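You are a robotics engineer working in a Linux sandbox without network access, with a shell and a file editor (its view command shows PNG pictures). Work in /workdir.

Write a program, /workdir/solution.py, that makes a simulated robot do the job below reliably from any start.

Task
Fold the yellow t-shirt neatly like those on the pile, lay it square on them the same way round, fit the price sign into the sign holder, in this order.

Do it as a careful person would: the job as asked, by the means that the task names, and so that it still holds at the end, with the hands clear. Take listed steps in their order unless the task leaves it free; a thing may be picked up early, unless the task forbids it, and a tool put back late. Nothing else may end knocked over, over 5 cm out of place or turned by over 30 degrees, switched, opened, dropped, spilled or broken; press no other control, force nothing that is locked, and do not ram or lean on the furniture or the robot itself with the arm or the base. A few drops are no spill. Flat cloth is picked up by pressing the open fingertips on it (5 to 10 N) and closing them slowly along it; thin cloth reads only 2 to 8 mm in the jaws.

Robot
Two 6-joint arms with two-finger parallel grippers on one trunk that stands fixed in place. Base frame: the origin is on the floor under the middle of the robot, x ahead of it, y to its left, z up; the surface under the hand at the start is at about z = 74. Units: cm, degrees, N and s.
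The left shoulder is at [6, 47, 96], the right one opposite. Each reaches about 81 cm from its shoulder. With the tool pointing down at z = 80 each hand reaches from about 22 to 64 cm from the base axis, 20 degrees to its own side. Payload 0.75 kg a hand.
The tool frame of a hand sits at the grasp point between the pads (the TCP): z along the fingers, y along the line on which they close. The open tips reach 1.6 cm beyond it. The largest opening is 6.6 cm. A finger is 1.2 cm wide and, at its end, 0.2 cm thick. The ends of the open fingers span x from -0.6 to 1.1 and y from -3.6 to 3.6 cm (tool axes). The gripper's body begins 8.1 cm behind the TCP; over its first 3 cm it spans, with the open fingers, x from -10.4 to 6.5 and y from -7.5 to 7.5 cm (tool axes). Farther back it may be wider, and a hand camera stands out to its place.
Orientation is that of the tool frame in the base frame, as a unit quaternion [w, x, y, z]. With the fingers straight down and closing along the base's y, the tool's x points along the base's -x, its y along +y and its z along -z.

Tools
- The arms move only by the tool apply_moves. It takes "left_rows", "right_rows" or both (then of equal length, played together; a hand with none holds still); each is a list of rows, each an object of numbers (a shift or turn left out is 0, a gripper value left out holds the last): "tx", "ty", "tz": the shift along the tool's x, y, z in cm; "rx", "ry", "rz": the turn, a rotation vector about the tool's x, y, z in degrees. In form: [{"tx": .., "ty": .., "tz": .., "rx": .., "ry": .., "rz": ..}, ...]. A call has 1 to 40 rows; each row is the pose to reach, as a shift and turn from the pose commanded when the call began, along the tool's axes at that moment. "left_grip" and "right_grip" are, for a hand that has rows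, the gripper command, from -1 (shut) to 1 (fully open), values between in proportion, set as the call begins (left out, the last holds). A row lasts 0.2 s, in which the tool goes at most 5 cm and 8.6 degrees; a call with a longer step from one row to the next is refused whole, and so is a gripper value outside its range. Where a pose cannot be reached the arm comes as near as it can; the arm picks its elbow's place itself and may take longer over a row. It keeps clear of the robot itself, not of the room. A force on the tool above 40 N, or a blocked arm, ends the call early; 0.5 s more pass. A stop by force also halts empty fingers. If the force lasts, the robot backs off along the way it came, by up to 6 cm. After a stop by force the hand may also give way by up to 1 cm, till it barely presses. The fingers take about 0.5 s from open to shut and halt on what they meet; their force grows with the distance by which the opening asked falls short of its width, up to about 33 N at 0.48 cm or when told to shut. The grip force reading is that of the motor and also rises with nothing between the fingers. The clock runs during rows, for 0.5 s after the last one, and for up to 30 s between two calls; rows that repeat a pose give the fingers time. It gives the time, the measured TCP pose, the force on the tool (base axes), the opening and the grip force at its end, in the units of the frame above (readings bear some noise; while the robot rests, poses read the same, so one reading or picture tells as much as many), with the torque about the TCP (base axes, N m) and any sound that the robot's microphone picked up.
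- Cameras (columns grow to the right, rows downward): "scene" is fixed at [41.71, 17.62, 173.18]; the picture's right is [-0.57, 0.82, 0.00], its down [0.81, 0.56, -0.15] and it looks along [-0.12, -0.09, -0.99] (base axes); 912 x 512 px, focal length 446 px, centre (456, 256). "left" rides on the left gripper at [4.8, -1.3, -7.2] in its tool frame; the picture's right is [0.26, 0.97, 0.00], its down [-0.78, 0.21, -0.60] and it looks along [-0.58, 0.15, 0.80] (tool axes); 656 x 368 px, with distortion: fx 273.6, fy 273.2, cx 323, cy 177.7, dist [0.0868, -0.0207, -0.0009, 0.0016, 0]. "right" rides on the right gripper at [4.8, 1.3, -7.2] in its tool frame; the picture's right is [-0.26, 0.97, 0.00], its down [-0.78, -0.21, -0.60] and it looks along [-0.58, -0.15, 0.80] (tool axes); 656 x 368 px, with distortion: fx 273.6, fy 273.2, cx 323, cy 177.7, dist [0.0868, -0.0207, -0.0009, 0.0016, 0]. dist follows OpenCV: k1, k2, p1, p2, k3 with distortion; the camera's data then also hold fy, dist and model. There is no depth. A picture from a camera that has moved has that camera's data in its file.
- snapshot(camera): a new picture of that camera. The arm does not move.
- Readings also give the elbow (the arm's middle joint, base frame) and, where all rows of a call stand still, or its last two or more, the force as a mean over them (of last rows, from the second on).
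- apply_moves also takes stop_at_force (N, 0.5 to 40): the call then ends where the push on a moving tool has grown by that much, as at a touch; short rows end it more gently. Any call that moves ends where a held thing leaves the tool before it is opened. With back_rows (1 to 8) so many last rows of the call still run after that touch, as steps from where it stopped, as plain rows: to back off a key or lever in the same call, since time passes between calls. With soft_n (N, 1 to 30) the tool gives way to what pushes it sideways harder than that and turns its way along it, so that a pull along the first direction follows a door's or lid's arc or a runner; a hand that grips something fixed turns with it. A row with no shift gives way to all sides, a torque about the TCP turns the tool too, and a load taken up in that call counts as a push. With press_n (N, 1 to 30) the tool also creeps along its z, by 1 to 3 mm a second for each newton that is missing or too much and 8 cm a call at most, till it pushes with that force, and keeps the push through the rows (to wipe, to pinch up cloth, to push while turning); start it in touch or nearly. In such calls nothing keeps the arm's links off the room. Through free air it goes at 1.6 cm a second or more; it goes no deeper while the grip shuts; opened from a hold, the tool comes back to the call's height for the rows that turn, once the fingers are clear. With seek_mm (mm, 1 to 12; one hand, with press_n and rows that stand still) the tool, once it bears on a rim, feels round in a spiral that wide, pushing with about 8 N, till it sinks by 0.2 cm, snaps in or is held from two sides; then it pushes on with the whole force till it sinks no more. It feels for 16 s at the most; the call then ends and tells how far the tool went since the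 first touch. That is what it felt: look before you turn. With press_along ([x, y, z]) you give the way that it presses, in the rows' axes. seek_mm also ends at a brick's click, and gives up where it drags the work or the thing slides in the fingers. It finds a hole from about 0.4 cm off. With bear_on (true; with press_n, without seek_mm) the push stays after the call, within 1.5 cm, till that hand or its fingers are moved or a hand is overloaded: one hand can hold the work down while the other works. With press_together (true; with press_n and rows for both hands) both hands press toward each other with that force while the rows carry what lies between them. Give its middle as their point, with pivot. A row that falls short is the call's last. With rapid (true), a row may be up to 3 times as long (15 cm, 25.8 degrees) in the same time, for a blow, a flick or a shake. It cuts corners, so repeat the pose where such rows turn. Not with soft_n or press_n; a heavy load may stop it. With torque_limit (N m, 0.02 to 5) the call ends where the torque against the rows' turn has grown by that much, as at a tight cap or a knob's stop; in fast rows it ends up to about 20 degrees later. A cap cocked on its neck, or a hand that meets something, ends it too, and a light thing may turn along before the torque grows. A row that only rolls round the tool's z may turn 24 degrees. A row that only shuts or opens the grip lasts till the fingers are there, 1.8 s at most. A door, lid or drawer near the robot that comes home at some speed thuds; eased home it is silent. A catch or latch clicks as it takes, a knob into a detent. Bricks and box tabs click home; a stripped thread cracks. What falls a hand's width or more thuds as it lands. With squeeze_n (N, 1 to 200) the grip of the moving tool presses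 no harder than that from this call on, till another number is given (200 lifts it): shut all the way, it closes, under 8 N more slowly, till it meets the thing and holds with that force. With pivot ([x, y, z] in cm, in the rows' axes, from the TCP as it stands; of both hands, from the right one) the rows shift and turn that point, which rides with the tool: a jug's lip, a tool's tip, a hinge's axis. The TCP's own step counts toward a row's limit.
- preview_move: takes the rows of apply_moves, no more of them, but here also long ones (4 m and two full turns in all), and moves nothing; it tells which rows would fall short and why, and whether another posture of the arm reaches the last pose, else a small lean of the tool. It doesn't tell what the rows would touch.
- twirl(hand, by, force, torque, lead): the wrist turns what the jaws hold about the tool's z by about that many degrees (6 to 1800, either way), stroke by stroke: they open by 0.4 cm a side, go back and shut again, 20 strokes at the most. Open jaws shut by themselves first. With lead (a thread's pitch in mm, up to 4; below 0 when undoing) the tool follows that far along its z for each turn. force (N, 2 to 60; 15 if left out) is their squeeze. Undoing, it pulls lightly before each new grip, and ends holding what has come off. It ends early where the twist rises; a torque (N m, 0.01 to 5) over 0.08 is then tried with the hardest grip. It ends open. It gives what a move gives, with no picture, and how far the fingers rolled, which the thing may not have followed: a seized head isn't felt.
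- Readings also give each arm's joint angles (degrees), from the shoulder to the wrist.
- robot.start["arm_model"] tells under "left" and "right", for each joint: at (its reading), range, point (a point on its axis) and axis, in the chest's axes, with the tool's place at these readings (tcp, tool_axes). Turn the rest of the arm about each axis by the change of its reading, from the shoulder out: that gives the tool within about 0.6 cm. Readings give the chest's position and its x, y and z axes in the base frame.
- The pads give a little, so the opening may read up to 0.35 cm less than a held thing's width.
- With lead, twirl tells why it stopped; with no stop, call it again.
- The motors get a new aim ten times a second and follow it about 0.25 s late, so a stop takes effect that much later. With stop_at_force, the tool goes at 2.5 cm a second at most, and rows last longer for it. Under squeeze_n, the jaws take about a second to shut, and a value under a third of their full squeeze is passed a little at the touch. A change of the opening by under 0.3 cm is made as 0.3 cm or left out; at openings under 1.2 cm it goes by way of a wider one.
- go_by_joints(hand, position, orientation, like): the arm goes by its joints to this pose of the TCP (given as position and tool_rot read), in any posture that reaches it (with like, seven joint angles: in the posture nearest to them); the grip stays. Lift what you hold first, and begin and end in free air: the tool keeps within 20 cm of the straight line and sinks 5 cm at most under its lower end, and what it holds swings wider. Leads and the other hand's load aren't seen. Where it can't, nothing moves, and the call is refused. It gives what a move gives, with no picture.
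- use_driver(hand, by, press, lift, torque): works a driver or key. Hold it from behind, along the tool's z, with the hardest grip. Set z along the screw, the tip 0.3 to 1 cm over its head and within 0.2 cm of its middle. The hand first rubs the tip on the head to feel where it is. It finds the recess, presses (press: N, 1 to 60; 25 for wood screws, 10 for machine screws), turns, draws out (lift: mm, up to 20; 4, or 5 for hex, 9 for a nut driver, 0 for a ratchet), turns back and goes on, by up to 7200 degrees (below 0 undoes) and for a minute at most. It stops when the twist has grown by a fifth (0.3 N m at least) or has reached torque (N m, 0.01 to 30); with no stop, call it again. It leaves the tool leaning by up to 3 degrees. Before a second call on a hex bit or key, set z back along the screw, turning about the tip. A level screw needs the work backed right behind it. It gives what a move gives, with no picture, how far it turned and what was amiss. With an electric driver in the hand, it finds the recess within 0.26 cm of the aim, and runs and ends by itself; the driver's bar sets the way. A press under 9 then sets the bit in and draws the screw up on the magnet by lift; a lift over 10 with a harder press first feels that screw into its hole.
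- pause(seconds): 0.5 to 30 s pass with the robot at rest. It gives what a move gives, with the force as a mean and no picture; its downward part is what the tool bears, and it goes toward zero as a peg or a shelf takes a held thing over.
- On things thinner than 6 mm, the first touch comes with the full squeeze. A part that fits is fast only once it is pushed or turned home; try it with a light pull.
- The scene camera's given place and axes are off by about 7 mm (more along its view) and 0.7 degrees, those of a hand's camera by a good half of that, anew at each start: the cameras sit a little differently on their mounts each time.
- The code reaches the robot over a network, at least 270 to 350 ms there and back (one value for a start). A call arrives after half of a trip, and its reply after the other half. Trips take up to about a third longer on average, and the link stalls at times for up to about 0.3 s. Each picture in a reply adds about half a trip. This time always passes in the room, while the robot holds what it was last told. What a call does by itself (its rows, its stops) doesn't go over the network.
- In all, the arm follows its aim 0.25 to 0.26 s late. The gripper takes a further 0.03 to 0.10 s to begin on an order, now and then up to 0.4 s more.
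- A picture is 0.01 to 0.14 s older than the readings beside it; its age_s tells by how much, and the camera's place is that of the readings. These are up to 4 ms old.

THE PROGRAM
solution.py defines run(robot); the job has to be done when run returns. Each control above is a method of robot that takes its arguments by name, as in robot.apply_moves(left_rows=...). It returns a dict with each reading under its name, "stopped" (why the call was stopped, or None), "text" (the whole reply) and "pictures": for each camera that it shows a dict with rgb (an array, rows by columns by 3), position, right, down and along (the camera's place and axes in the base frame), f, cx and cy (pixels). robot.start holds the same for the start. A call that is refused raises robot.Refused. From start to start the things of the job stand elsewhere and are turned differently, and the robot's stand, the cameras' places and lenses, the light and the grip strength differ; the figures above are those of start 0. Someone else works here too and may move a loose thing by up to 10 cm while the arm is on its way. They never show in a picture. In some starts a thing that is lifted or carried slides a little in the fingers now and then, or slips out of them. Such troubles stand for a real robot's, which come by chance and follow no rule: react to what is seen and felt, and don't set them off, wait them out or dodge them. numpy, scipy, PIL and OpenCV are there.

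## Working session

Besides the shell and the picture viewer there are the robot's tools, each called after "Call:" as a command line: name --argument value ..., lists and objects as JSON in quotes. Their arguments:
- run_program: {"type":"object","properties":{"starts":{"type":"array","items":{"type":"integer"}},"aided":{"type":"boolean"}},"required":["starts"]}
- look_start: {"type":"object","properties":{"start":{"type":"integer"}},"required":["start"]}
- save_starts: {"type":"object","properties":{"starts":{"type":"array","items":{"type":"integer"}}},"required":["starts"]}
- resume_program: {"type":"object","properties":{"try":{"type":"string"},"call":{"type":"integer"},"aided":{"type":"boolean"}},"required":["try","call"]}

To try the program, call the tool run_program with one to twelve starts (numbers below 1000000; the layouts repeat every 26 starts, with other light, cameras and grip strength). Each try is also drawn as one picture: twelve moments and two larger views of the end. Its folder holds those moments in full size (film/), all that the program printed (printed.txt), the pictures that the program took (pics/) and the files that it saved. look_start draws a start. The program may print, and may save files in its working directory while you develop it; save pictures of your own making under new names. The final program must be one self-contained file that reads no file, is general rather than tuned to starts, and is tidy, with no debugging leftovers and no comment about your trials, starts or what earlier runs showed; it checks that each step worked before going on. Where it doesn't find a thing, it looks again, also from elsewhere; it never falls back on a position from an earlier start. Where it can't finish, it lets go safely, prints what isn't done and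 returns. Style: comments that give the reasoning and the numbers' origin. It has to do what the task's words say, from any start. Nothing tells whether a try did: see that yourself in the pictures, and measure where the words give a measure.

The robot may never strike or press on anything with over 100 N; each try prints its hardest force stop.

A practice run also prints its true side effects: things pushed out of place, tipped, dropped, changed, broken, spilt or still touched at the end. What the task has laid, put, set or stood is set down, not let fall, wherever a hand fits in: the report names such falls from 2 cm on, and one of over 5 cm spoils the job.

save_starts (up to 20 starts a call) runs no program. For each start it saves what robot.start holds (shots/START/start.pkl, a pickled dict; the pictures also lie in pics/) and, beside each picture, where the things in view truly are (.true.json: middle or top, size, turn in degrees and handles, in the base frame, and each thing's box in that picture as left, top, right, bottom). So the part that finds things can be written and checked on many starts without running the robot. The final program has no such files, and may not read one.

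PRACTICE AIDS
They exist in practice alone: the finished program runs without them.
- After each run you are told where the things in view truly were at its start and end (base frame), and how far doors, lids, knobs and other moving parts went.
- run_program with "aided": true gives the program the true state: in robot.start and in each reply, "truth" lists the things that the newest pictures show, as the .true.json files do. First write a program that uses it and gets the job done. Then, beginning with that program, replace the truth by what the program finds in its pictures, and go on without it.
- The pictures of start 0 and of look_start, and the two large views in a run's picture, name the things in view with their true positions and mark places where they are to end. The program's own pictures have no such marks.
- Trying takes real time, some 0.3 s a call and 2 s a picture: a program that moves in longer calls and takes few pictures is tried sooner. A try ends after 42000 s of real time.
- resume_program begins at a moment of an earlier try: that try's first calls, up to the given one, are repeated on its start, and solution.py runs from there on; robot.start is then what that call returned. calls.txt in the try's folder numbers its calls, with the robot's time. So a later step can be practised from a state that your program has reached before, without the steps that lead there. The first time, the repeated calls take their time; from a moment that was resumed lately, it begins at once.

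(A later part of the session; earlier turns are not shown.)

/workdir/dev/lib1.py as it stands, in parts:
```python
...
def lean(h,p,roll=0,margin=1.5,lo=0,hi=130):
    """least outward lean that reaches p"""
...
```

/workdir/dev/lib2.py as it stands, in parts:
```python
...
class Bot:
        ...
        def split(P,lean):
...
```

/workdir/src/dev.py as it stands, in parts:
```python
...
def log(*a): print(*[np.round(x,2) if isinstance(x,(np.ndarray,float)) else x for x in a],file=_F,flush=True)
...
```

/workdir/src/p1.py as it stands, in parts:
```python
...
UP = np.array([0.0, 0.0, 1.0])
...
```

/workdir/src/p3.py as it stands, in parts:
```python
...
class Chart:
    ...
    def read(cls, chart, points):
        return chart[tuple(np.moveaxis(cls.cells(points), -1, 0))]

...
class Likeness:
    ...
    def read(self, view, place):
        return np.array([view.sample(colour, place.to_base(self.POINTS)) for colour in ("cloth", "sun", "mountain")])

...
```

```bash
cd /workdir && cat > dev/s44.py <<'E'
import glob,re,sys,numpy as np,collections
def nums(s): return [float(x) for x in re.findall(r'-?\d+\.?\d*',s)]
A=collections.defaultdict(list); S=collections.defaultdict(list)
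for f in sorted(glob.glob(f'runs/{sys.argv[1]}_*/log.txt')):
    T=open(f).read(); st=f[14:-8]
    print(st,'lost',T.count('LOST'),'standup',T.count('STAND UP'),'trouble',T.count('TROUBLE'),'thud',T.count('thud'),'trials',T.count('TRIAL'),end=' ')
    for blk in T.split('TRIAL')[1:]:
        L=blk.split('\n'); k,n,ba,bl=nums(L[0]); g=lambda p:[nums(l) for l in L if l.startswith(p)]
        if not g('TS out'): continue
        o,e,u=g('TS over')[0],g('TS end')[0],g('TS out')[0]; ft=g('FT')
        ok=e[2]<77.45 and abs(e[0])<0.6 and abs(e[1])<0.7
        A[int(n)].append((ok,st,k,ba,bl,o,e,u,ft)); S[st].append((n,o[0]-ft[0][0],o[1]-ft[0][1],o[2]-ft[0][2]-2.5,ft[-1][2] if ok else np.nan,ok))
    a=np.array(S[st]); lean={0:(10,7),1:(10,7),2:(10,7),3:(10,14),4:(6,10),5:(0,0)}
    a[:,1]+=[2.5*np.sin(np.radians(lean[n][0])) for n in a[:,0]]; a[:,2]-=[2.5*np.sin(np.radians(lean[n][1])) for n in a[:,0]]
    print('err',np.nanmean(a,0)[1:].round(2),'sd',np.nanstd(a,0)[1:5].round(2))
for n in sorted(A):
    print('V',n,sum(r[0] for r in A[n]),'/',len(A[n]),'tilt at end',np.mean([r[6][4] for r in A[n] if r[0]]).round(1),'out',np.max([r[7][4] for r in A[n]]))
    for r in A[n]:
        if not r[0]: print('    ',r[1],int(r[2]),'bias',r[3:5],'over',r[5],'end',r[6],'out',r[7][4],'z',[x[2] for x in r[8]])
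E
python3 dev/s44.py 044; grep -n "force" runs/044_start175/log.txt | cut -c1-260
```

```text
158 lost 0 standup 0 trouble 0 thud 0 trials 18 err [ 0.13 -0.24 -0.11 68.24  0.61] sd [ 0.24  0.23  0.05 20.32]
160 lost 0 standup 0 trouble 0 thud 0 trials 18 err [-0.2   0.32  8.74 52.51  0.39] sd [ 1.85  0.71 24.31 34.8 ]
161 lost 0 standup 0 trouble 0 thud 0 trials 18 err [-1.36  0.72  9.12 36.72  0.11] sd [ 1.85  0.47 25.36 37.82]
164 lost 0 standup 0 trouble 0 thud 0 trials 18 err [-0.33  0.43 -0.21 74.84  0.22] sd [0.43 0.29 0.1  0.16]
169 lost 0 standup 0 trouble 0 thud 0 trials 18 err [-0.78  0.66  8.33 40.84  0.11] sd [ 0.69  0.39 24.16 33.84]
172 lost 0 standup 4 trouble 0 thud 0 trials 18 err [-0.38  0.41 13.35 74.56  0.11] sd [ 1.28  0.42 30.02  0.24]
173 lost 0 standup 0 trouble 0 thud 0 trials 18 err [-0.88  0.7  12.87 43.93  0.28] sd [ 1.21  0.7  28.91 37.5 ]
174 lost 0 standup 0 trouble 0 thud 0 trials 18 err [ 0.2  -0.23  4.47 41.28  0.94] sd [ 0.42  0.27 17.96 35.3 ]
175 lost 0 standup 0 trouble 0 thud 0 trials 18 err [-3.100e-01 -2.000e-02  4.180e+00  4.973e+01  7.800e-01] sd [ 1.49  0.43 17.81 33.49]
180 lost 0 standup 0 trouble 0 thud 0 trials 18 err [-1.220e+00  3.000e-02  1.349e+01  7.443e+01  1.100e-01] sd [1.110e+00 7.700e-01 2.984e+01 1.000e-02]
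181 lost 0 standup 0 trouble 0 thud 0 trials 18 err [-1.33  0.76 12.28   nan  0.  ] sd [ 2.88  0.72 27.53   nan]
190 lost 0 standup 0 trouble 0 thud 0 trials 18 err [-1.07  0.69  4.21   nan  0.  ] sd [ 1.79  0.51 18.53   nan]
V 0 11 / 36 tilt at end 2.1 out 35.0
     160 3 bias (0.32, 0.13) over [-0.3, -0.3, 80.1, -89.0, 12.0] end [-0.5, 0.1, 77.5, -90.0, 12.0] out 22.0 z [77.37, 76.14, -1.0, 7.0, -2.0, -5.0]
     160 9 bias (-0.21, 0.18) over [-0.4, -0.2, 79.9, -89.0, 12.0] end [-0.5, 0.2, 77.5, -90.0, 12.0] out 20.0 z [77.18, 76.03, -5.0, 3.0, -1.0, -5.0]
     160 15 bias (-0.02, 0.43) over [-0.9, 0.2, 79.7, -90.0, 12.0] end [-0.9, 0.2, 77.9, -90.0, 28.0] out 31.0 z [77.01, 75.54, 75.13, 75.11, 74.65, 74.65]
     161 1 bias (0.27, 0.18) over [-0.6, 0.2, 81.0, -90.0, 12.0] end [-1.2, 0.4, 78.4, -88.0, 29.0] out 35.0 z [78.38, 76.24, 75.34, 75.73, 75.81, 75.82]
     161 7 bias (0.1, -0.42) over [-0.3, -0.4, 80.4, -90.0, 13.0] end [-0.7, 0.3, 78.3, -90.0, 15.0] out 20.0 z [77.7, 76.08, 5.0, 2.0, 75.59, 75.56]
     161 13 bias (-0.41, -0.25) over [-1.2, -0.4, 81.2, -90.0, 12.0] end [-1.6, 0.6, 78.6, -90.0, 2.0] out 5.0 z [78.53, 76.26, 76.17, 76.11, 3.8, 3.5]
     164 3 bias (-0.21, -0.35) over [-0.1, -0.2, 79.5, -90.0, 13.0] end [-0.3, 0.2, 77.7, -90.0, 4.0] out 13.0 z [77.22, 76.48, 5.0, 75.84, 75.39, 75.31]
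     164 15 bias (-0.45, 0.08) over [-1.2, 0.1, 79.3, -90.0, 13.0] end [-1.5, 0.9, 78.6, -91.0, 3.0] out 5.0 z [77.1, 76.68, 76.6, 6.1, 76.09, 76.09]
     169 10 bias (-0.21, -0.25) over [0.2, -0.3, 80.2, -90.0, 11.0] end [-0.4, 0.2, 77.8, -90.0, 7.0] out 20.0 z [77.85, 76.4, 75.62, -4.0, 4.0, 4.0]
     169 16 bias (-0.16, -0.17) over [0.1, -0.2, 80.9, -90.0, 11.0] end [-0.4, 0.3, 77.8, -90.0, 10.0] out 20.0 z [78.49, 76.42, 75.5, 75.62, 2.0, 1.0]
     172 1 bias (0.26, 0.3) over [-0.3, 0.3, 79.4, -89.0, 12.0] end [-0.5, 0.3, 77.6, -88.0, 15.0] out 23.0 z [77.09, 75.2, 75.09, -2.2, 75.14, 75.12]
     172 7 bias (0.15, 0.14) over [0.0, 0.0, 79.6, -90.0, 13.0] end [-0.5, 0.2, 77.6, -89.0, 15.0] out 20.0 z [77.35, 75.86, 75.37, 75.44, 75.15, -5.0]
     172 13 bias (0.39, -0.38) over [-0.2, -0.5, 79.3, -90.0, 12.0] end [-0.6, 0.5, 78.5, -90.0, 2.0] out 4.0 z [77.07, 76.44, 75.97, 5.4, 75.87, 75.86]
     173 0 bias (-0.22, 0.11) over [-0.3, -0.1, 81.0, -90.0, 12.0] end [-0.7, 0.3, 78.3, -90.0, 14.0] out 20.0 z [78.41, 76.31, 75.65, -3.0, -2.0, -2.0]
     173 6 bias (-0.26, 0.1) over [-0.4, -0.1, 80.8, -90.0, 12.0] end [-0.9, 0.3, 78.5, -90.0, 17.0] out 23.0 z [78.2, 76.49, 75.7, -5.0, -3.0, -4.0]
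     173 12 bias (-0.14, 0.43) over [-0.3, -0.0, 80.9, -90.0, 10.0] end [-0.3, 0.4, 77.7, -90.0, 9.0] out 12.0 z [78.65, 76.76, 75.99, 76.09, 76.01, 75.99]
     180 5 bias (-0.29, -0.21) over [-0.9, -0.9, 80.2, -89.0, 13.0] end [-1.2, -0.1, 78.5, -90.0, 3.0] out 5.0 z [77.51, 76.21, 76.2, 76.18, 75.73, 4.3]
     180 11 bias (-0.25, -0.06) over [-0.8, -1.0, 81.2, -89.0, 12.0] end [-1.3, 0.2, 78.5, -89.0, 2.0] out 4.0 z [78.56, 76.3, -6.0, 76.3, 75.8, 4.8]
     180 17 bias (-0.19, 0.38) over [-0.7, -0.5, 80.7, -89.0, 12.0] end [-1.0, 0.6, 78.6, -89.0, 3.0] out 6.0 z [78.1, 76.17, 4.0, 76.2, 4.7, 75.89]
     181 1 bias (-0.2, 0.27) over [-0.8, 0.3, 79.6, -89.0, 13.0] end [-0.7, 0.4, 77.8, -88.0, 21.0] out 28.0 z [77.02, 75.47, 75.02, 75.35, 75.3, 75.29]
     181 7 bias (-0.37, -0.12) over [-0.5, -0.2, 79.9, -90.0, 13.0] end [-1.1, 0.8, 78.7, -91.0, 4.0] out 3.0 z [77.31, 76.1, 75.9, 3.0, 75.97, 75.97]
     181 13 bias (-0.29, 0.11) over [-0.6, 0.1, 79.9, -90.0, 13.0] end [-0.7, 0.3, 78.0, -89.0, 18.0] out 25.0 z [77.27, 75.91, 75.22, 6.0, -5.0, -6.0]
     190 1 bias (0.22, 0.24) over [0.1, 0.3, 79.5, -90.0, 12.0] end [-0.4, 0.4, 77.9, -89.0, 11.0] out 14.0 z [77.23, 75.75, 75.64, 75.71, 75.53, 75.5]
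     190 7 bias (-0.25, -0.14) over [-1.2, -0.1, 79.3, -90.0, 12.0] end [-1.6, 0.6, 78.6, -91.0, 3.0] out 5.0 z [77.14, 76.67, 76.63, 76.64, 76.1, 76.1]
     190 13 bias (-0.15, 0.12) over [-0.4, 0.1, 79.5, -89.0, 13.0] end [-0.7, 0.4, 78.1, -88.0, 18.0] out 25.0 z [77.26, 76.33, 75.7, 75.88, 5.0, 5.0]
V 1 10 / 36 tilt at end 1.4 out 44.0
     160 4 bias (0.2, 0.32) over [-0.5, -0.0, 79.9, -90.0, 12.0] end [-0.8, 0.2, 78.1, -90.0, 20.0] out 30.0 z [77.23, 75.93, 75.24, 75.36, 75.12, 75.09]
     160 10 bias (-0.01, 0.05) over [-0.6, -0.3, 80.0, -89.0, 11.0] end [-0.9, 0.5, 78.8, -90.0, 9.0] out 6.0 z [77.31, 76.15, -4.0, 2.6, 76.0, 76.0]
     160 16 bias (0.4, 0.17) over [-0.3, -0.2, 79.9, -89.0, 12.0] end [-0.5, 0.2, 77.6, -90.0, 11.0] out 25.0 z [77.26, 76.12, -7.0, -6.0, -6.0, 74.84]
     161 2 bias (0.26, 0.28) over [0.2, 0.2, 81.3, -90.0, 12.0] end [-0.4, 0.3, 77.6, -89.0, 11.0] out 27.0 z [78.49, 76.1, 74.85, -7.1, 74.93, 74.94]
     161 8 bias (-0.37, 0.37) over [-1.2, 0.3, 81.3, -90.0, 12.0] end [-1.5, 1.2, 78.6, -90.0, 2.0] out 5.0 z [78.64, 76.56, 76.17, 76.09, 76.05, 76.05]
     161 14 bias (0.03, -0.23) over [-0.3, -0.1, 80.3, -90.0, 13.0] end [-0.6, 0.3, 78.3, -90.0, 12.0] out 23.0 z [77.56, 76.03, 75.5, -4.0, -4.0, -5.0]
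     164 4 bias (0.08, -0.04) over [-0.4, -0.0, 79.4, -90.0, 12.0] end [-0.6, 0.3, 77.8, -89.0, 16.0] out 33.0 z [77.22, 76.17, 75.5, 75.62, 75.6, 75.6]
     164 10 bias (0.04, -0.34) over [0.0, -0.4, 79.6, -90.0, 12.0] end [-0.3, 0.2, 77.9, -90.0, 4.0] out 17.0 z [77.34, 76.56, 7.0, 6.0, 1.3, 1.2]
     164 16 bias (-0.33, 0.1) over [-0.0, 0.1, 79.7, -90.0, 12.0] end [-0.5, 0.3, 77.6, -89.0, 13.0] out 24.0 z [77.35, 75.94, 75.34, 75.41, 75.18, 75.17]
     169 5 bias (-0.28, 0.28) over [-0.9, 0.1, 80.7, -90.0, 11.0] end [-1.1, 1.3, 78.6, -91.0, 2.0] out 5.0 z [78.48, 76.63, 76.61, 76.61, 6.7, 6.4]
     169 11 bias (-0.16, 0.28) over [-0.5, 0.1, 80.7, -90.0, 12.0] end [-1.3, 0.4, 78.5, -87.0, 31.0] out 43.0 z [78.5, 76.34, 75.72, 76.23, 76.15, 76.16]
     169 17 bias (-0.26, 0.25) over [-0.8, 0.1, 80.7, -90.0, 12.0] end [-1.7, 0.4, 78.7, -87.0, 38.0] out 44.0 z [78.47, 76.2, 75.84, 76.53, 76.35, 76.35]
     172 2 bias (0.14, -0.18) over [1.8, -0.3, 79.8, -90.0, 12.0] end [1.4, 0.2, 78.2, -90.0, 16.0] out 14.0 z [77.14, 76.13, 1.4, 75.3, 75.05, 75.04]
     172 8 bias (-0.34, -0.37) over [-1.0, -0.7, 79.9, -89.0, 12.0] end [-1.2, 0.4, 78.9, -89.0, 11.0] out 13.0 z [77.68, 76.52, 76.06, 76.1, 76.2, 76.21]
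     172 14 bias (0.03, 0.36) over [-0.3, 0.2, 79.6, -89.0, 13.0] end [-0.9, 0.4, 78.0, -87.0, 26.0] out 37.0 z [77.32, 75.26, 75.19, 75.74, 75.66, 75.65]
     173 1 bias (-0.41, 0.07) over [-0.9, -0.1, 80.5, -91.0, 7.0] end [-1.1, 0.8, 78.9, -90.0, 10.0] out 12.0 z [78.34, 76.95, -3.0, 76.39, 76.74, 4.6]
     173 13 bias (-0.22, 0.25) over [-1.0, -0.1, 80.5, -91.0, 9.0] end [-1.4, 0.8, 78.9, -90.0, 9.0] out 12.0 z [78.41, 76.62, 76.45, 76.46, 3.5, 76.72]
     180 0 bias (-0.35, -0.02) over [-0.5, -0.8, 80.4, -89.0, 12.0] end [-1.0, 0.3, 78.6, -89.0, 3.0] out 3.0 z [77.58, 76.11, 76.03, 76.12, 75.82, 75.82]
     180 6 bias (-0.3, -0.27) over [-0.8, -1.1, 80.6, -89.0, 13.0] end [-1.2, -0.1, 78.5, -89.0, 2.0] out 5.0 z [77.98, 76.25, 76.19, 76.19, 75.77, 75.77]
     180 12 bias (-0.32, 0.25) over [-0.6, -0.6, 81.1, -89.0, 11.0] end [-1.2, 0.3, 78.6, -89.0, 3.0] out 6.0 z [78.38, 76.31, 76.13, 76.13, 75.93, 75.93]
     181 2 bias (-0.11, -0.01) over [-0.8, -0.1, 79.8, -89.0, 13.0] end [-1.1, 1.0, 78.7, -91.0, 4.0] out 3.0 z [77.22, 76.15, 76.02, 2.7, 76.09, 76.07]
     181 8 bias (0.43, 0.19) over [0.1, 0.1, 80.0, -89.0, 13.0] end [-0.4, 0.3, 77.6, -89.0, 15.0] out 23.0 z [77.36, 75.97, 75.08, 75.14, 75.03, 75.02]
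     181 14 bias (0.34, -0.32) over [-0.5, -0.3, 79.6, -89.0, 14.0] end [-0.8, 0.5, 78.5, -91.0, 1.0] out 4.0 z [77.14, 76.24, 75.82, 76.05, 75.91, 75.91]
     190 2 bias (-0.44, 0.02) over [-1.7, 0.3, 79.2, -89.0, 12.0] end [-1.8, 0.9, 78.7, -90.0, 6.0] out 8.0 z [77.1, 76.73, 76.44, 76.43, 76.12, 76.12]
     190 8 bias (-0.27, 0.03) over [-0.1, 0.1, 79.5, -90.0, 12.0] end [-0.4, 0.3, 77.5, -89.0, 10.0] out 24.0 z [77.2, 76.24, 75.36, 75.35, 75.12, 75.1]
     190 14 bias (0.35, 0.41) over [-0.9, 0.6, 79.3, -89.0, 13.0] end [-1.1, 1.3, 78.7, -91.0, 4.0] out 6.0 z [77.15, 76.71, 76.59, 76.6, 76.11, 76.11]
V 2 8 / 36 tilt at end 2.9 out 32.0
     158 0 bias (-0.23, 0.14) over [0.2, -0.5, 79.9, -89.0, 11.0] end [-0.2, 0.2, 77.5, -90.0, 1.0] out 9.0 z [77.41, 76.8, 6.0, 75.7, 75.38, 75.05]
     158 12 bias (-0.26, 0.14) over [0.1, -0.6, 79.8, -90.0, 11.0] end [-0.2, 0.2, 77.6, -90.0, 2.0] out 11.0 z [77.42, 76.83, 75.74, 75.63, 2.2, 2.1]
     160 17 bias (-0.03, -0.24) over [-0.6, -0.6, 80.1, -89.0, 12.0] end [-0.9, -0.0, 78.7, -90.0, 6.0] out 4.0 z [77.4, 76.16, 76.13, 6.0, 76.0, 76.0]
     161 3 bias (-0.36, 0.22) over [-1.5, 0.1, 80.9, -90.0, 13.0] end [-1.7, 0.9, 78.5, -90.0, 1.0] out 2.0 z [78.23, 77.13, 76.23, 76.2, 75.94, 1.1]
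     161 9 bias (0.32, 0.29) over [-0.4, 0.4, 79.9, -90.0, 12.0] end [-1.0, 0.3, 78.5, -89.0, 20.0] out 25.0 z [77.29, 76.1, 75.47, 75.74, 75.97, 75.96]
     161 15 bias (0.17, -0.02) over [-0.7, -0.1, 81.2, -90.0, 12.0] end [-1.1, 0.8, 78.5, -90.0, 1.0] out 2.0 z [78.62, 77.82, 76.3, 7.8, 76.0, 76.0]
     164 5 bias (-0.34, -0.27) over [-1.5, -0.1, 79.2, -90.0, 12.0] end [-1.6, 0.4, 78.5, -90.0, 1.0] out 3.0 z [77.1, 76.82, 76.72, 76.78, 76.06, 76.04]
     164 11 bias (0.12, -0.44) over [0.0, -0.5, 79.5, -90.0, 13.0] end [-0.2, 0.2, 77.9, -90.0, 2.0] out 10.0 z [77.26, 76.59, 2.1, 2.2, 2.4, 2.2]
     164 17 bias (0.0, -0.12) over [-0.4, -0.2, 79.5, -90.0, 13.0] end [-0.8, 0.3, 78.6, -89.0, 15.0] out 20.0 z [77.3, 76.62, 76.24, 4.0, 4.0, 2.0]
     169 0 bias (-0.09, 0.12) over [0.0, 0.0, 80.8, -90.0, 11.0] end [-0.2, 1.4, 78.5, -91.0, 1.0] out 3.0 z [78.45, 77.43, 76.49, 76.55, 9.1, 76.05]
     169 6 bias (0.28, -0.16) over [0.5, -0.4, 81.0, -90.0, 12.0] end [-0.3, 0.2, 77.9, -90.0, 6.0] out 15.0 z [78.71, 77.84, -2.1, 75.85, -4.0, -7.0]
     169 12 bias (0.03, 0.4) over [-0.5, 0.3, 80.6, -90.0, 12.0] end [-0.9, 1.2, 78.5, -90.0, 0.0] out 3.0 z [78.38, 77.31, 76.62, 76.59, 3.7, 3.3]
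     172 3 bias (-0.17, 0.39) over [-0.3, 0.3, 80.7, -86.0, 36.0] end [-0.9, 0.3, 78.5, -88.0, 30.0] out 32.0 z [77.56, 76.47, -5.5, 75.34, 75.45, 75.27]
     172 9 bias (-0.36, 0.44) over [-0.8, 0.4, 79.5, -89.0, 12.0] end [-0.8, 1.6, 78.8, -90.0, 7.0] out 4.0 z [77.23, 76.53, 76.64, 76.92, 76.34, 9.9]
     172 15 bias (0.14, 0.21) over [2.3, 0.0, 79.7, -91.0, 8.0] end [1.5, 0.2, 78.3, -90.0, 10.0] out 9.0 z [77.35, 76.18, 75.25, 75.26, 75.46, 75.43]
     173 2 bias (-0.31, 0.4) over [-0.3, 0.1, 80.6, -90.0, 13.0] end [-0.8, 1.8, 79.1, -91.0, 19.0] out 17.0 z [78.07, 76.91, 75.94, 76.17, 76.41, 76.41]
     173 8 bias (-0.35, -0.25) over [-0.8, -0.6, 81.1, -90.0, 13.0] end [-1.3, 0.1, 78.5, -91.0, 1.0] out 2.0 z [78.59, 77.79, 76.43, 5.8, 76.06, 76.04]
     173 14 bias (0.12, -0.15) over [-0.1, -0.2, 80.7, -90.0, 13.0] end [-0.3, 0.3, 77.8, -90.0, 6.0] out 18.0 z [78.17, 77.23, -3.0, 2.0, 75.56, 75.42]
     175 10 bias (-0.42, 0.15) over [0.0, -0.7, 80.8, -90.0, 11.0] end [-0.3, 0.2, 77.8, -90.0, 3.0] out 15.0 z [78.42, 77.65, 76.13, 75.99, 75.64, 75.32]
     180 1 bias (0.22, 0.4) over [-0.3, -0.4, 81.0, -89.0, 12.0] end [-0.8, 0.2, 78.6, -89.0, 16.0] out 19.0 z [78.35, 77.21, 2.0, 1.5, 75.99, 4.0]
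     180 7 bias (-0.17, -0.31) over [-0.7, -1.1, 80.1, -89.0, 13.0] end [-0.9, -0.3, 78.5, -89.0, 1.0] out 3.0 z [77.42, 76.29, 2.3, 76.2, 75.82, 3.1]
     180 13 bias (0.4, 0.38) over [0.1, -0.5, 80.9, -89.0, 12.0] end [-0.5, 0.2, 77.8, -90.0, 10.0] out 17.0 z [78.22, 77.13, 75.38, 1.3, 75.25, 5.0]
     181 3 bias (-0.4, 0.19) over [-0.9, 0.2, 79.6, -89.0, 14.0] end [-1.2, 0.4, 78.7, -88.0, 25.0] out 27.0 z [77.04, 76.21, 75.87, 5.0, 76.41, 76.39]
     181 9 bias (0.07, 0.15) over [-0.5, 0.1, 79.2, -89.0, 15.0] end [-0.7, 0.4, 78.4, -89.0, 15.0] out 21.0 z [77.08, 76.73, 76.14, 1.7, -6.0, 76.38]
     181 15 bias (-0.43, 0.19) over [-0.8, 0.2, 79.8, -90.0, 14.0] end [-1.2, 0.5, 78.7, -87.0, 25.0] out 31.0 z [77.25, 76.31, 75.7, -3.0, 76.26, 76.26]
     190 3 bias (0.39, 0.32) over [0.4, 0.4, 79.6, -89.0, 12.0] end [0.1, 2.4, 78.5, -91.0, 2.0] out 4.0 z [77.25, 76.5, 76.1, -3.3, 76.11, 76.1]
     190 9 bias (-0.34, 0.44) over [-1.5, 0.7, 79.2, -89.0, 15.0] end [-1.7, 1.2, 78.5, -91.0, 0.0] out 2.0 z [77.21, 77.01, 76.96, 5.3, 76.47, 76.05]
     190 15 bias (0.06, 0.12) over [0.2, 0.1, 79.6, -89.0, 12.0] end [-0.1, 1.9, 78.5, -91.0, 1.0] out 4.0 z [77.21, 76.55, 75.89, -3.0, 76.06, 76.06]
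V 3 12 / 36 tilt at end 1.7 out 41.0
     160 6 bias (0.01, -0.18) over [-0.4, -0.0, 79.9, -88.0, 17.0] end [-0.6, 0.1, 77.7, -90.0, 18.0] out 22.0 z [77.21, 76.07, 76.01, 75.6, 74.65, 74.66]
     161 4 bias (0.11, -0.43) over [0.1, 0.1, 81.4, -89.0, 18.0] end [-0.6, 0.2, 78.2, -90.0, 12.0] out 17.0 z [78.68, 77.23, 75.5, -4.0, 75.65, 75.62]
     161 10 bias (0.39, -0.27) over [-0.5, 0.4, 80.3, -89.0, 18.0] end [-1.3, 0.3, 78.7, -90.0, 27.0] out 30.0 z [77.75, 76.17, 75.55, -7.0, 1.0, -1.0]
     161 16 bias (-0.06, 0.3) over [-0.4, 1.0, 81.2, -89.0, 17.0] end [-0.7, 1.3, 78.5, -91.0, 1.0] out 2.0 z [78.42, 77.63, 76.23, 76.21, 4.4, 4.2]
     164 0 bias (0.19, 0.4) over [-0.1, 1.1, 79.3, -89.0, 17.0] end [-0.1, 1.5, 78.5, -91.0, 0.0] out 3.0 z [77.12, 76.72, -1.8, 76.73, 76.05, 76.05]
     164 12 bias (-0.21, 0.43) over [-0.1, 1.1, 79.5, -89.0, 18.0] end [-0.2, 1.5, 78.5, -91.0, 0.0] out 2.0 z [77.26, 76.65, -1.9, 76.65, 6.7, 6.5]
     169 1 bias (0.06, -0.2) over [0.2, 0.2, 81.0, -90.0, 17.0] end [-0.8, 0.2, 78.3, -91.0, 17.0] out 27.0 z [78.74, 77.6, 75.88, -4.0, -7.0, -7.0]
     169 7 bias (-0.44, -0.17) over [-0.2, 0.2, 80.4, -90.0, 16.0] end [-1.4, 0.2, 78.7, -90.0, 28.0] out 32.0 z [78.13, 76.83, 75.81, 76.29, 76.17, 76.15]
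     169 13 bias (-0.07, 0.26) over [0.1, 0.6, 80.5, -90.0, 16.0] end [-0.8, 0.3, 78.2, -89.0, 17.0] out 25.0 z [78.17, 76.68, 75.72, -5.7, 75.72, 75.71]
     172 4 bias (0.09, 0.23) over [1.0, 0.7, 79.8, -88.0, 17.0] end [0.1, 0.2, 77.8, -90.0, 16.0] out 16.0 z [77.35, 75.91, 75.09, 75.1, 74.98, 74.93]
     172 10 bias (0.14, 0.12) over [0.1, 0.4, 79.7, -88.0, 18.0] end [-0.7, 0.2, 77.8, -89.0, 20.0] out 28.0 z [77.46, 75.97, -3.5, 75.61, 75.34, 75.32]
     172 16 bias (-0.25, -0.34) over [0.1, 0.1, 81.4, -80.0, 40.0] end [-0.2, 0.2, 77.9, -90.0, 27.0] out 25.0 z [78.3, 76.93, 75.33, -2.0, 74.58, 74.57]
     173 3 bias (0.15, -0.01) over [-0.0, 0.4, 81.1, -89.0, 17.0] end [-0.6, 0.3, 78.2, -90.0, 13.0] out 21.0 z [78.54, 77.64, 75.69, 75.87, 75.75, -2.0]
     173 9 bias (0.33, -0.04) over [0.5, 0.4, 81.1, -89.0, 17.0] end [-0.3, 0.2, 77.6, -90.0, 5.0] out 25.0 z [78.57, 77.63, 75.56, 75.57, 75.29, 75.14]
     173 15 bias (-0.17, 0.18) over [-0.3, 0.6, 80.3, -89.0, 18.0] end [-1.4, 0.3, 78.8, -89.0, 29.0] out 29.0 z [77.83, 76.31, 75.57, 76.11, 76.21, 76.18]
     180 2 bias (0.23, -0.26) over [-0.6, -0.6, 80.7, -88.0, 18.0] end [-1.0, -0.0, 78.5, -90.0, 1.0] out 3.0 z [78.2, 76.65, 76.49, 76.45, 4.5, 4.1]
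     180 8 bias (-0.32, -0.06) over [-0.6, -0.4, 81.2, -89.0, 16.0] end [-0.9, 0.1, 78.5, -90.0, 1.0] out 3.0 z [78.56, 77.56, -2.4, 76.28, 75.81, 75.81]
     180 14 bias (0.26, -0.09) over [0.0, -0.5, 80.5, -89.0, 14.0] end [-0.8, 0.2, 78.6, -90.0, 3.0] out 3.0 z [78.17, 76.67, 76.33, 76.57, 76.01, 76.01]
     181 4 bias (-0.12, -0.05) over [-0.7, 0.3, 80.0, -88.0, 19.0] end [-1.2, 0.2, 78.5, -90.0, 27.0] out 30.0 z [77.57, 76.23, 76.04, 76.31, -4.0, -7.0]
     181 10 bias (-0.29, 0.18) over [-0.7, 0.8, 79.8, -89.0, 18.0] end [-1.3, 0.3, 78.4, -89.0, 32.0] out 32.0 z [77.27, 75.99, 75.75, -5.0, 76.11, 75.92]
     181 16 bias (-0.11, 0.07) over [-0.7, 0.5, 80.0, -88.0, 19.0] end [-1.4, 0.3, 78.5, -89.0, 34.0] out 41.0 z [77.48, 76.06, 75.7, 76.33, 76.3, 76.22]
     190 4 bias (-0.41, 0.33) over [-0.5, 0.8, 79.6, -89.0, 18.0] end [-1.1, 0.5, 78.8, -87.0, 22.0] out 23.0 z [77.39, 76.51, 76.22, 76.61, 76.4, 76.38]
     190 10 bias (-0.35, 0.01) over [-0.2, 0.5, 79.6, -89.0, 17.0] end [-0.5, 0.3, 77.9, -89.0, 10.0] out 22.0 z [77.29, 76.36, 75.88, 75.92, 75.57, 75.49]
     190 16 bias (-0.05, 0.43) over [-0.3, 1.0, 79.5, -89.0, 18.0] end [-0.8, 0.5, 78.7, -88.0, 15.0] out 17.0 z [77.34, 76.69, 76.4, 76.67, 76.45, 76.41]
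V 4 7 / 36 tilt at end 3.0 out 36.0
     158 2 bias (-0.34, 0.15) over [0.3, -0.3, 79.7, -89.0, 11.0] end [-0.2, 0.2, 78.0, -90.0, 2.0] out 10.0 z [77.34, 76.5, 75.94, 2.0, 2.0]
     158 8 bias (0.04, 0.32) over [0.7, -0.1, 79.5, -89.0, 11.0] end [-0.1, 0.2, 78.3, -91.0, 1.0] out 3.0 z [77.14, 76.35, 5.0, 75.87, 75.86]
     158 14 bias (-0.24, 0.03) over [0.5, -0.5, 79.7, -89.0, 12.0] end [-0.2, 0.2, 78.3, -90.0, 1.0] out 2.0 z [77.35, 76.52, 3.2, 75.85, 75.83]
     160 7 bias (-0.0, 0.28) over [-0.1, 0.2, 79.8, -89.0, 11.0] end [-0.7, 0.2, 77.9, -90.0, 16.0] out 25.0 z [77.2, 75.84, -2.3, 75.07, 75.03]
     160 13 bias (-0.2, -0.3) over [-0.2, -0.3, 79.8, -89.0, 11.0] end [-0.6, 0.2, 78.6, -89.0, 3.0] out 3.0 z [77.17, 76.0, 3.5, 75.92, 75.93]
     161 5 bias (-0.36, 0.3) over [-0.8, 0.5, 81.0, -90.0, 11.0] end [-1.3, 1.2, 78.5, -90.0, 1.0] out 3.0 z [78.36, 76.99, 76.05, 75.9, 75.9]
     161 11 bias (-0.39, 0.1) over [-1.2, 0.4, 80.5, -90.0, 12.0] end [-1.5, 1.2, 78.5, -90.0, 1.0] out 3.0 z [77.87, 76.28, 76.04, 75.96, 75.96]
     161 17 bias (0.11, -0.28) over [-0.4, 0.3, 79.8, -90.0, 12.0] end [-0.8, 0.3, 78.1, -89.0, 19.0] out 28.0 z [77.15, 75.63, 75.31, -5.0, -6.0]
     164 1 bias (-0.11, -0.21) over [0.2, 0.1, 79.5, -90.0, 12.0] end [-0.2, 0.2, 77.7, -90.0, 2.0] out 13.0 z [77.14, 76.28, -1.3, 1.0, -1.0]
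     164 7 bias (0.12, 0.44) over [0.2, 0.8, 79.4, -90.0, 12.0] end [-0.2, 1.7, 78.5, -91.0, 0.0] out 2.0 z [77.07, 76.37, 76.49, 76.06, 76.06]
     164 13 bias (0.28, -0.36) over [0.6, -0.2, 79.5, -89.0, 12.0] end [-0.0, 0.2, 77.5, -90.0, 1.0] out 2.0 z [77.11, 76.33, 75.79, 75.7, 75.12]
     169 2 bias (0.05, 0.2) over [-0.1, 0.5, 79.8, -90.0, 12.0] end [-1.0, 0.3, 78.3, -89.0, 24.0] out 32.0 z [77.49, 76.05, 75.68, 75.89, 75.88]
     169 8 bias (-0.29, 0.1) over [-0.6, 0.3, 80.0, -90.0, 11.0] end [-1.5, 0.4, 79.0, -89.0, 27.0] out 33.0 z [77.73, 76.34, 76.45, 76.63, 76.62]
     169 14 bias (-0.16, 0.03) over [0.4, 0.1, 79.9, -90.0, 12.0] end [-0.5, 0.2, 77.9, -90.0, 12.0] out 22.0 z [77.55, 76.25, -3.7, 75.45, 75.41]
     172 11 bias (0.05, 0.19) over [0.5, 0.3, 79.5, -89.0, 11.0] end [-0.3, 0.2, 77.7, -90.0, 14.0] out 17.0 z [77.12, 75.9, 75.29, 75.23, 75.11]
     172 17 bias (-0.07, -0.25) over [-0.6, -0.1, 79.4, -89.0, 11.0] end [-0.8, 0.6, 78.8, -90.0, 7.0] out 9.0 z [77.08, 76.3, 76.08, 76.13, 6.7]
     173 4 bias (0.15, 0.3) over [0.4, 0.2, 81.1, -89.0, 14.0] end [-0.6, 0.4, 78.2, -89.0, 14.0] out 20.0 z [78.54, 77.12, -4.1, 75.74, 75.73]
     173 10 bias (0.29, 0.07) over [-0.1, 0.4, 79.9, -90.0, 13.0] end [-0.6, 0.3, 77.9, -89.0, 15.0] out 28.0 z [77.41, 75.91, 75.23, 75.31, 75.3]
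     175 0 bias (-0.16, -0.03) over [0.5, -0.7, 80.2, -89.0, 10.0] end [-0.2, 0.2, 77.6, -90.0, 1.0] out 12.0 z [77.84, 76.7, 3.1, 75.55, 75.12]
     175 12 bias (0.19, 0.35) over [0.6, -0.4, 79.8, -90.0, 12.0] end [-0.1, 0.2, 77.6, -90.0, 1.0] out 5.0 z [77.43, 76.32, 75.72, 75.66, 6.0]
     180 3 bias (-0.15, 0.32) over [-0.2, -0.1, 80.4, -89.0, 12.0] end [-0.6, 0.2, 78.4, -90.0, 12.0] out 19.0 z [77.64, 76.24, 75.7, 75.68, 75.55]
     180 9 bias (0.1, -0.44) over [0.0, -0.7, 80.1, -89.0, 11.0] end [-0.5, -0.2, 78.5, -90.0, 1.0] out 3.0 z [77.4, 76.09, 76.12, 75.83, 4.4]
     180 15 bias (-0.18, -0.24) over [-0.1, -0.8, 80.6, -89.0, 10.0] end [-0.8, -0.0, 78.5, -90.0, 1.0] out 3.0 z [77.97, 76.46, 76.07, 5.4, 5.1]
     181 5 bias (-0.14, 0.23) over [-0.4, 0.4, 79.7, -89.0, 12.0] end [-0.9, 0.5, 78.3, -87.0, 23.0] out 36.0 z [77.2, 75.75, 75.6, 75.89, 75.88]
     181 11 bias (0.01, 0.12) over [-0.5, 0.3, 79.8, -90.0, 13.0] end [-0.9, 0.4, 78.3, -88.0, 22.0] out 36.0 z [77.29, 75.89, 75.62, -3.0, -5.0]
     181 17 bias (-0.12, 0.31) over [-0.7, 0.5, 79.4, -89.0, 13.0] end [-1.0, 0.5, 78.5, -87.0, 24.0] out 32.0 z [77.04, 75.98, 76.01, 76.29, 76.28]
     190 5 bias (-0.02, -0.16) over [-1.2, -0.0, 79.3, -90.0, 13.0] end [-1.6, 0.8, 78.6, -90.0, 2.0] out 4.0 z [77.16, 76.58, 76.39, 5.5, 5.3]
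     190 11 bias (-0.12, -0.38) over [-1.0, -0.0, 79.2, -90.0, 12.0] end [-1.2, 0.6, 78.5, -90.0, 1.0] out 3.0 z [77.01, 76.58, 76.46, 6.1, 5.7]
     190 17 bias (-0.33, 0.3) over [-1.6, 0.7, 79.2, -90.0, 12.0] end [-1.8, 1.2, 78.6, -90.0, 2.0] out 4.0 z [77.01, 76.6, 76.34, 5.8, 5.4]
V 5 18 / 36 tilt at end 1.8 out 22.0
     158 9 bias (0.24, -0.36) over [0.6, -0.6, 79.2, -90.0, 2.0] end [1.4, 0.1, 78.4, -91.0, 6.0] out 5.0 z [76.74, 75.77]
     158 15 bias (0.33, 0.21) over [0.8, -0.1, 79.2, -90.0, 1.0] end [0.0, -0.1, 77.8, -91.0, 19.0] out 18.0 z [76.8, 74.89]
     160 14 bias (0.04, -0.02) over [-0.2, 0.1, 79.1, -90.0, 1.0] end [-0.4, -0.1, 77.5, -90.0, 10.0] out 20.0 z [6.0, 74.47]
     161 0 bias (0.3, -0.17) over [0.3, 0.3, 79.2, -90.0, 0.0] end [0.1, 0.1, 77.9, -90.0, 15.0] out 13.0 z [-1.0, -2.0]
     164 2 bias (-0.32, -0.15) over [-0.4, 0.1, 79.2, -91.0, 0.0] end [-0.0, 0.1, 77.8, -91.0, 17.0] out 20.0 z [76.78, 75.12]
     169 3 bias (-0.18, -0.09) over [-0.9, 0.4, 79.0, -91.0, 0.0] end [-0.2, 0.3, 78.3, -92.0, 2.0] out 4.0 z [-4.0, 75.82]
     169 15 bias (0.16, 0.14) over [-0.6, 0.7, 79.1, -91.0, 0.0] end [-0.0, 0.2, 77.7, -90.0, 3.0] out 7.0 z [4.0, 75.22]
     172 0 bias (-0.24, -0.43) over [-0.5, -0.3, 79.2, -90.0, 1.0] end [-0.2, -0.2, 78.0, -89.0, 13.0] out 15.0 z [-7.0, 75.32]
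     172 6 bias (-0.34, 0.16) over [-1.0, 0.3, 79.3, -90.0, 0.0] end [-0.4, 0.2, 78.1, -91.0, 12.0] out 13.0 z [-5.0, 75.35]
     174 5 bias (0.43, -0.41) over [0.3, -0.7, 79.0, -90.0, 0.0] end [0.1, -0.1, 78.2, -88.0, 7.0] out 6.0 z [-2.0, 75.32]
     175 7 bias (0.32, 0.45) over [0.6, 0.1, 78.9, -90.0, 2.0] end [0.9, -0.1, 78.2, -90.0, 11.0] out 7.0 z [76.58, 75.6]
     180 4 bias (-0.3, -0.06) over [-1.2, -0.3, 79.3, -90.0, 1.0] end [-0.6, -0.2, 78.3, -90.0, 6.0] out 22.0 z [-5.0, 75.56]
     181 0 bias (-0.35, 0.07) over [-0.8, 0.5, 79.1, -90.0, 1.0] end [-1.3, 0.2, 78.3, -90.0, 11.0] out 13.0 z [9.0, 75.49]
     181 6 bias (-0.21, -0.04) over [-1.0, 0.2, 79.2, -90.0, 1.0] end [-0.5, 0.2, 78.1, -90.0, 13.0] out 15.0 z [-3.0, 75.24]
     181 12 bias (-0.01, -0.04) over [-0.6, 0.3, 79.2, -90.0, 2.0] end [-0.3, 0.2, 78.1, -92.0, 13.0] out 14.0 z [3.0, 75.28]
     190 0 bias (0.36, 0.12) over [0.1, 0.6, 79.1, -90.0, 1.0] end [0.4, 1.7, 78.5, -90.0, 0.0] out 2.0 z [-4.0, 76.01]
     190 6 bias (0.04, 0.19) over [0.4, 0.5, 79.1, -90.0, 0.0] end [0.1, -0.1, 78.0, -90.0, 13.0] out 11.0 z [76.65, 75.38]
     190 12 bias (0.01, 0.19) over [0.4, 0.5, 78.9, -90.0, 2.0] end [-0.1, -0.1, 77.7, -88.0, 1.0] out 1.0 z [76.81, -6.5]
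123:[100 release t=172.3 w=161] r [ 33.2 -15.8  77.4] e[-1.5 -0.6 -0.3] F[1 0 0] o4.6 g0.1 q[103   4  48 -65] ['stopped in row 1 (right hand): the force on the tool passed its limit at 54 N (the readings are from after the stop); the commanded pose is now the 
240:[193 release t=323.3 w=293] r [ 33.4 -15.4  77.8] e[-1.6 -0.4 -0.5] F[0 1 0] o4.89 g0.0 q[ 99   5  53 -66] ['stopped in row 1 (right hand): the force on the tool passed its limit at 58 N (the readings are from after the stop); the commanded pose is now the
298:[239 release t=398.1 w=353] r [ 33.3 -15.9  77.4] e[-1.4 -0.5 -0.2] F[-2 -1  2] o4.3 g0.1 q[104   4  46 -65] ['stopped in row 1 (right hand): the force on the tool passed its limit at 62 N (the readings are from after the stop); the commanded pose is now t
412:[330 release t=545.0 w=475] r [ 33.4 -15.8  77.6] e[-1.5 -0.5 -0.2] F[0 0 0] o4.39 g0.1 q[102   4  49 -65] ['stopped in row 1 (right hand): the force on the tool passed its limit at 57 N (the readings are from after the stop); the commanded pose is now the
684:[546 release t=905.8 w=766] r [ 33.2 -15.6  77.6] e[-1.5 -0.4 -0.4] F[-2 -1  0] o5.56 g0.1 q[102   4  49 -66] ['stopped in row 1 (right hand): the force on the tool passed its limit at 53 N (the readings are from after the stop); the commanded pose is now 
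739:[590 release t=977.1 w=821] r [ 33.2 -15.7  77.6] e[-1.5 -0.5 -0.4] F[-1 -1  1] o5.46 g0.0 q[103   5  48 -66] ['stopped in row 1 (right hand): the force on the tool passed its limit at 55 N (the readings are from after the stop); the commanded pose is now 
788:[631 release t=1053.9 w=879] r [ 33.4 -15.8  77.5] e[-1.3 -0.5 -0.4] F[ 0 -1  2] o4.77 g0.0 q[104   3  45 -65] ['stopped in row 1 (right hand): the force on the tool passed its limit at 57 N (the readings are from after the stop); the commanded pose is now
963:[770 release t=1279.3 w=1046] r [ 34.  -15.4  77.9] e[-0.9 -0.3 -0.1] F[0 1 1] o6.26 g0.0 q[101   3  49 -66] ['stopped in row 1 (right hand): the force on the tool passed its limit at 56 N (the readings are from after the stop); the commanded pose is now t
1021:[816 release t=1353.5 w=1099] r [ 33.4 -15.7  77.5] e[-1.4 -0.6 -0.2] F[-1 -1  1] o4.37 g0.1 q[104   4  45 -65] ['stopped in row 1 (right hand): the force on the tool passed its limit at 60 N (the readings are from after the stop); the commanded pose is n/workdir/dev/s44.py:15: RuntimeWarning: Mean of empty slice
  print('err',np.nanmean(a,0)[1:].round(2),'sd',np.nanstd(a,0)[1:5].round(2))
numpy/lib/_nanfunctions_impl.py:2015: RuntimeWarning: Degrees of freedom <= 0 for slice.
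  var = nanvar(a, axis=axis, dtype=dtype, out=out, ddof=ddof,
```

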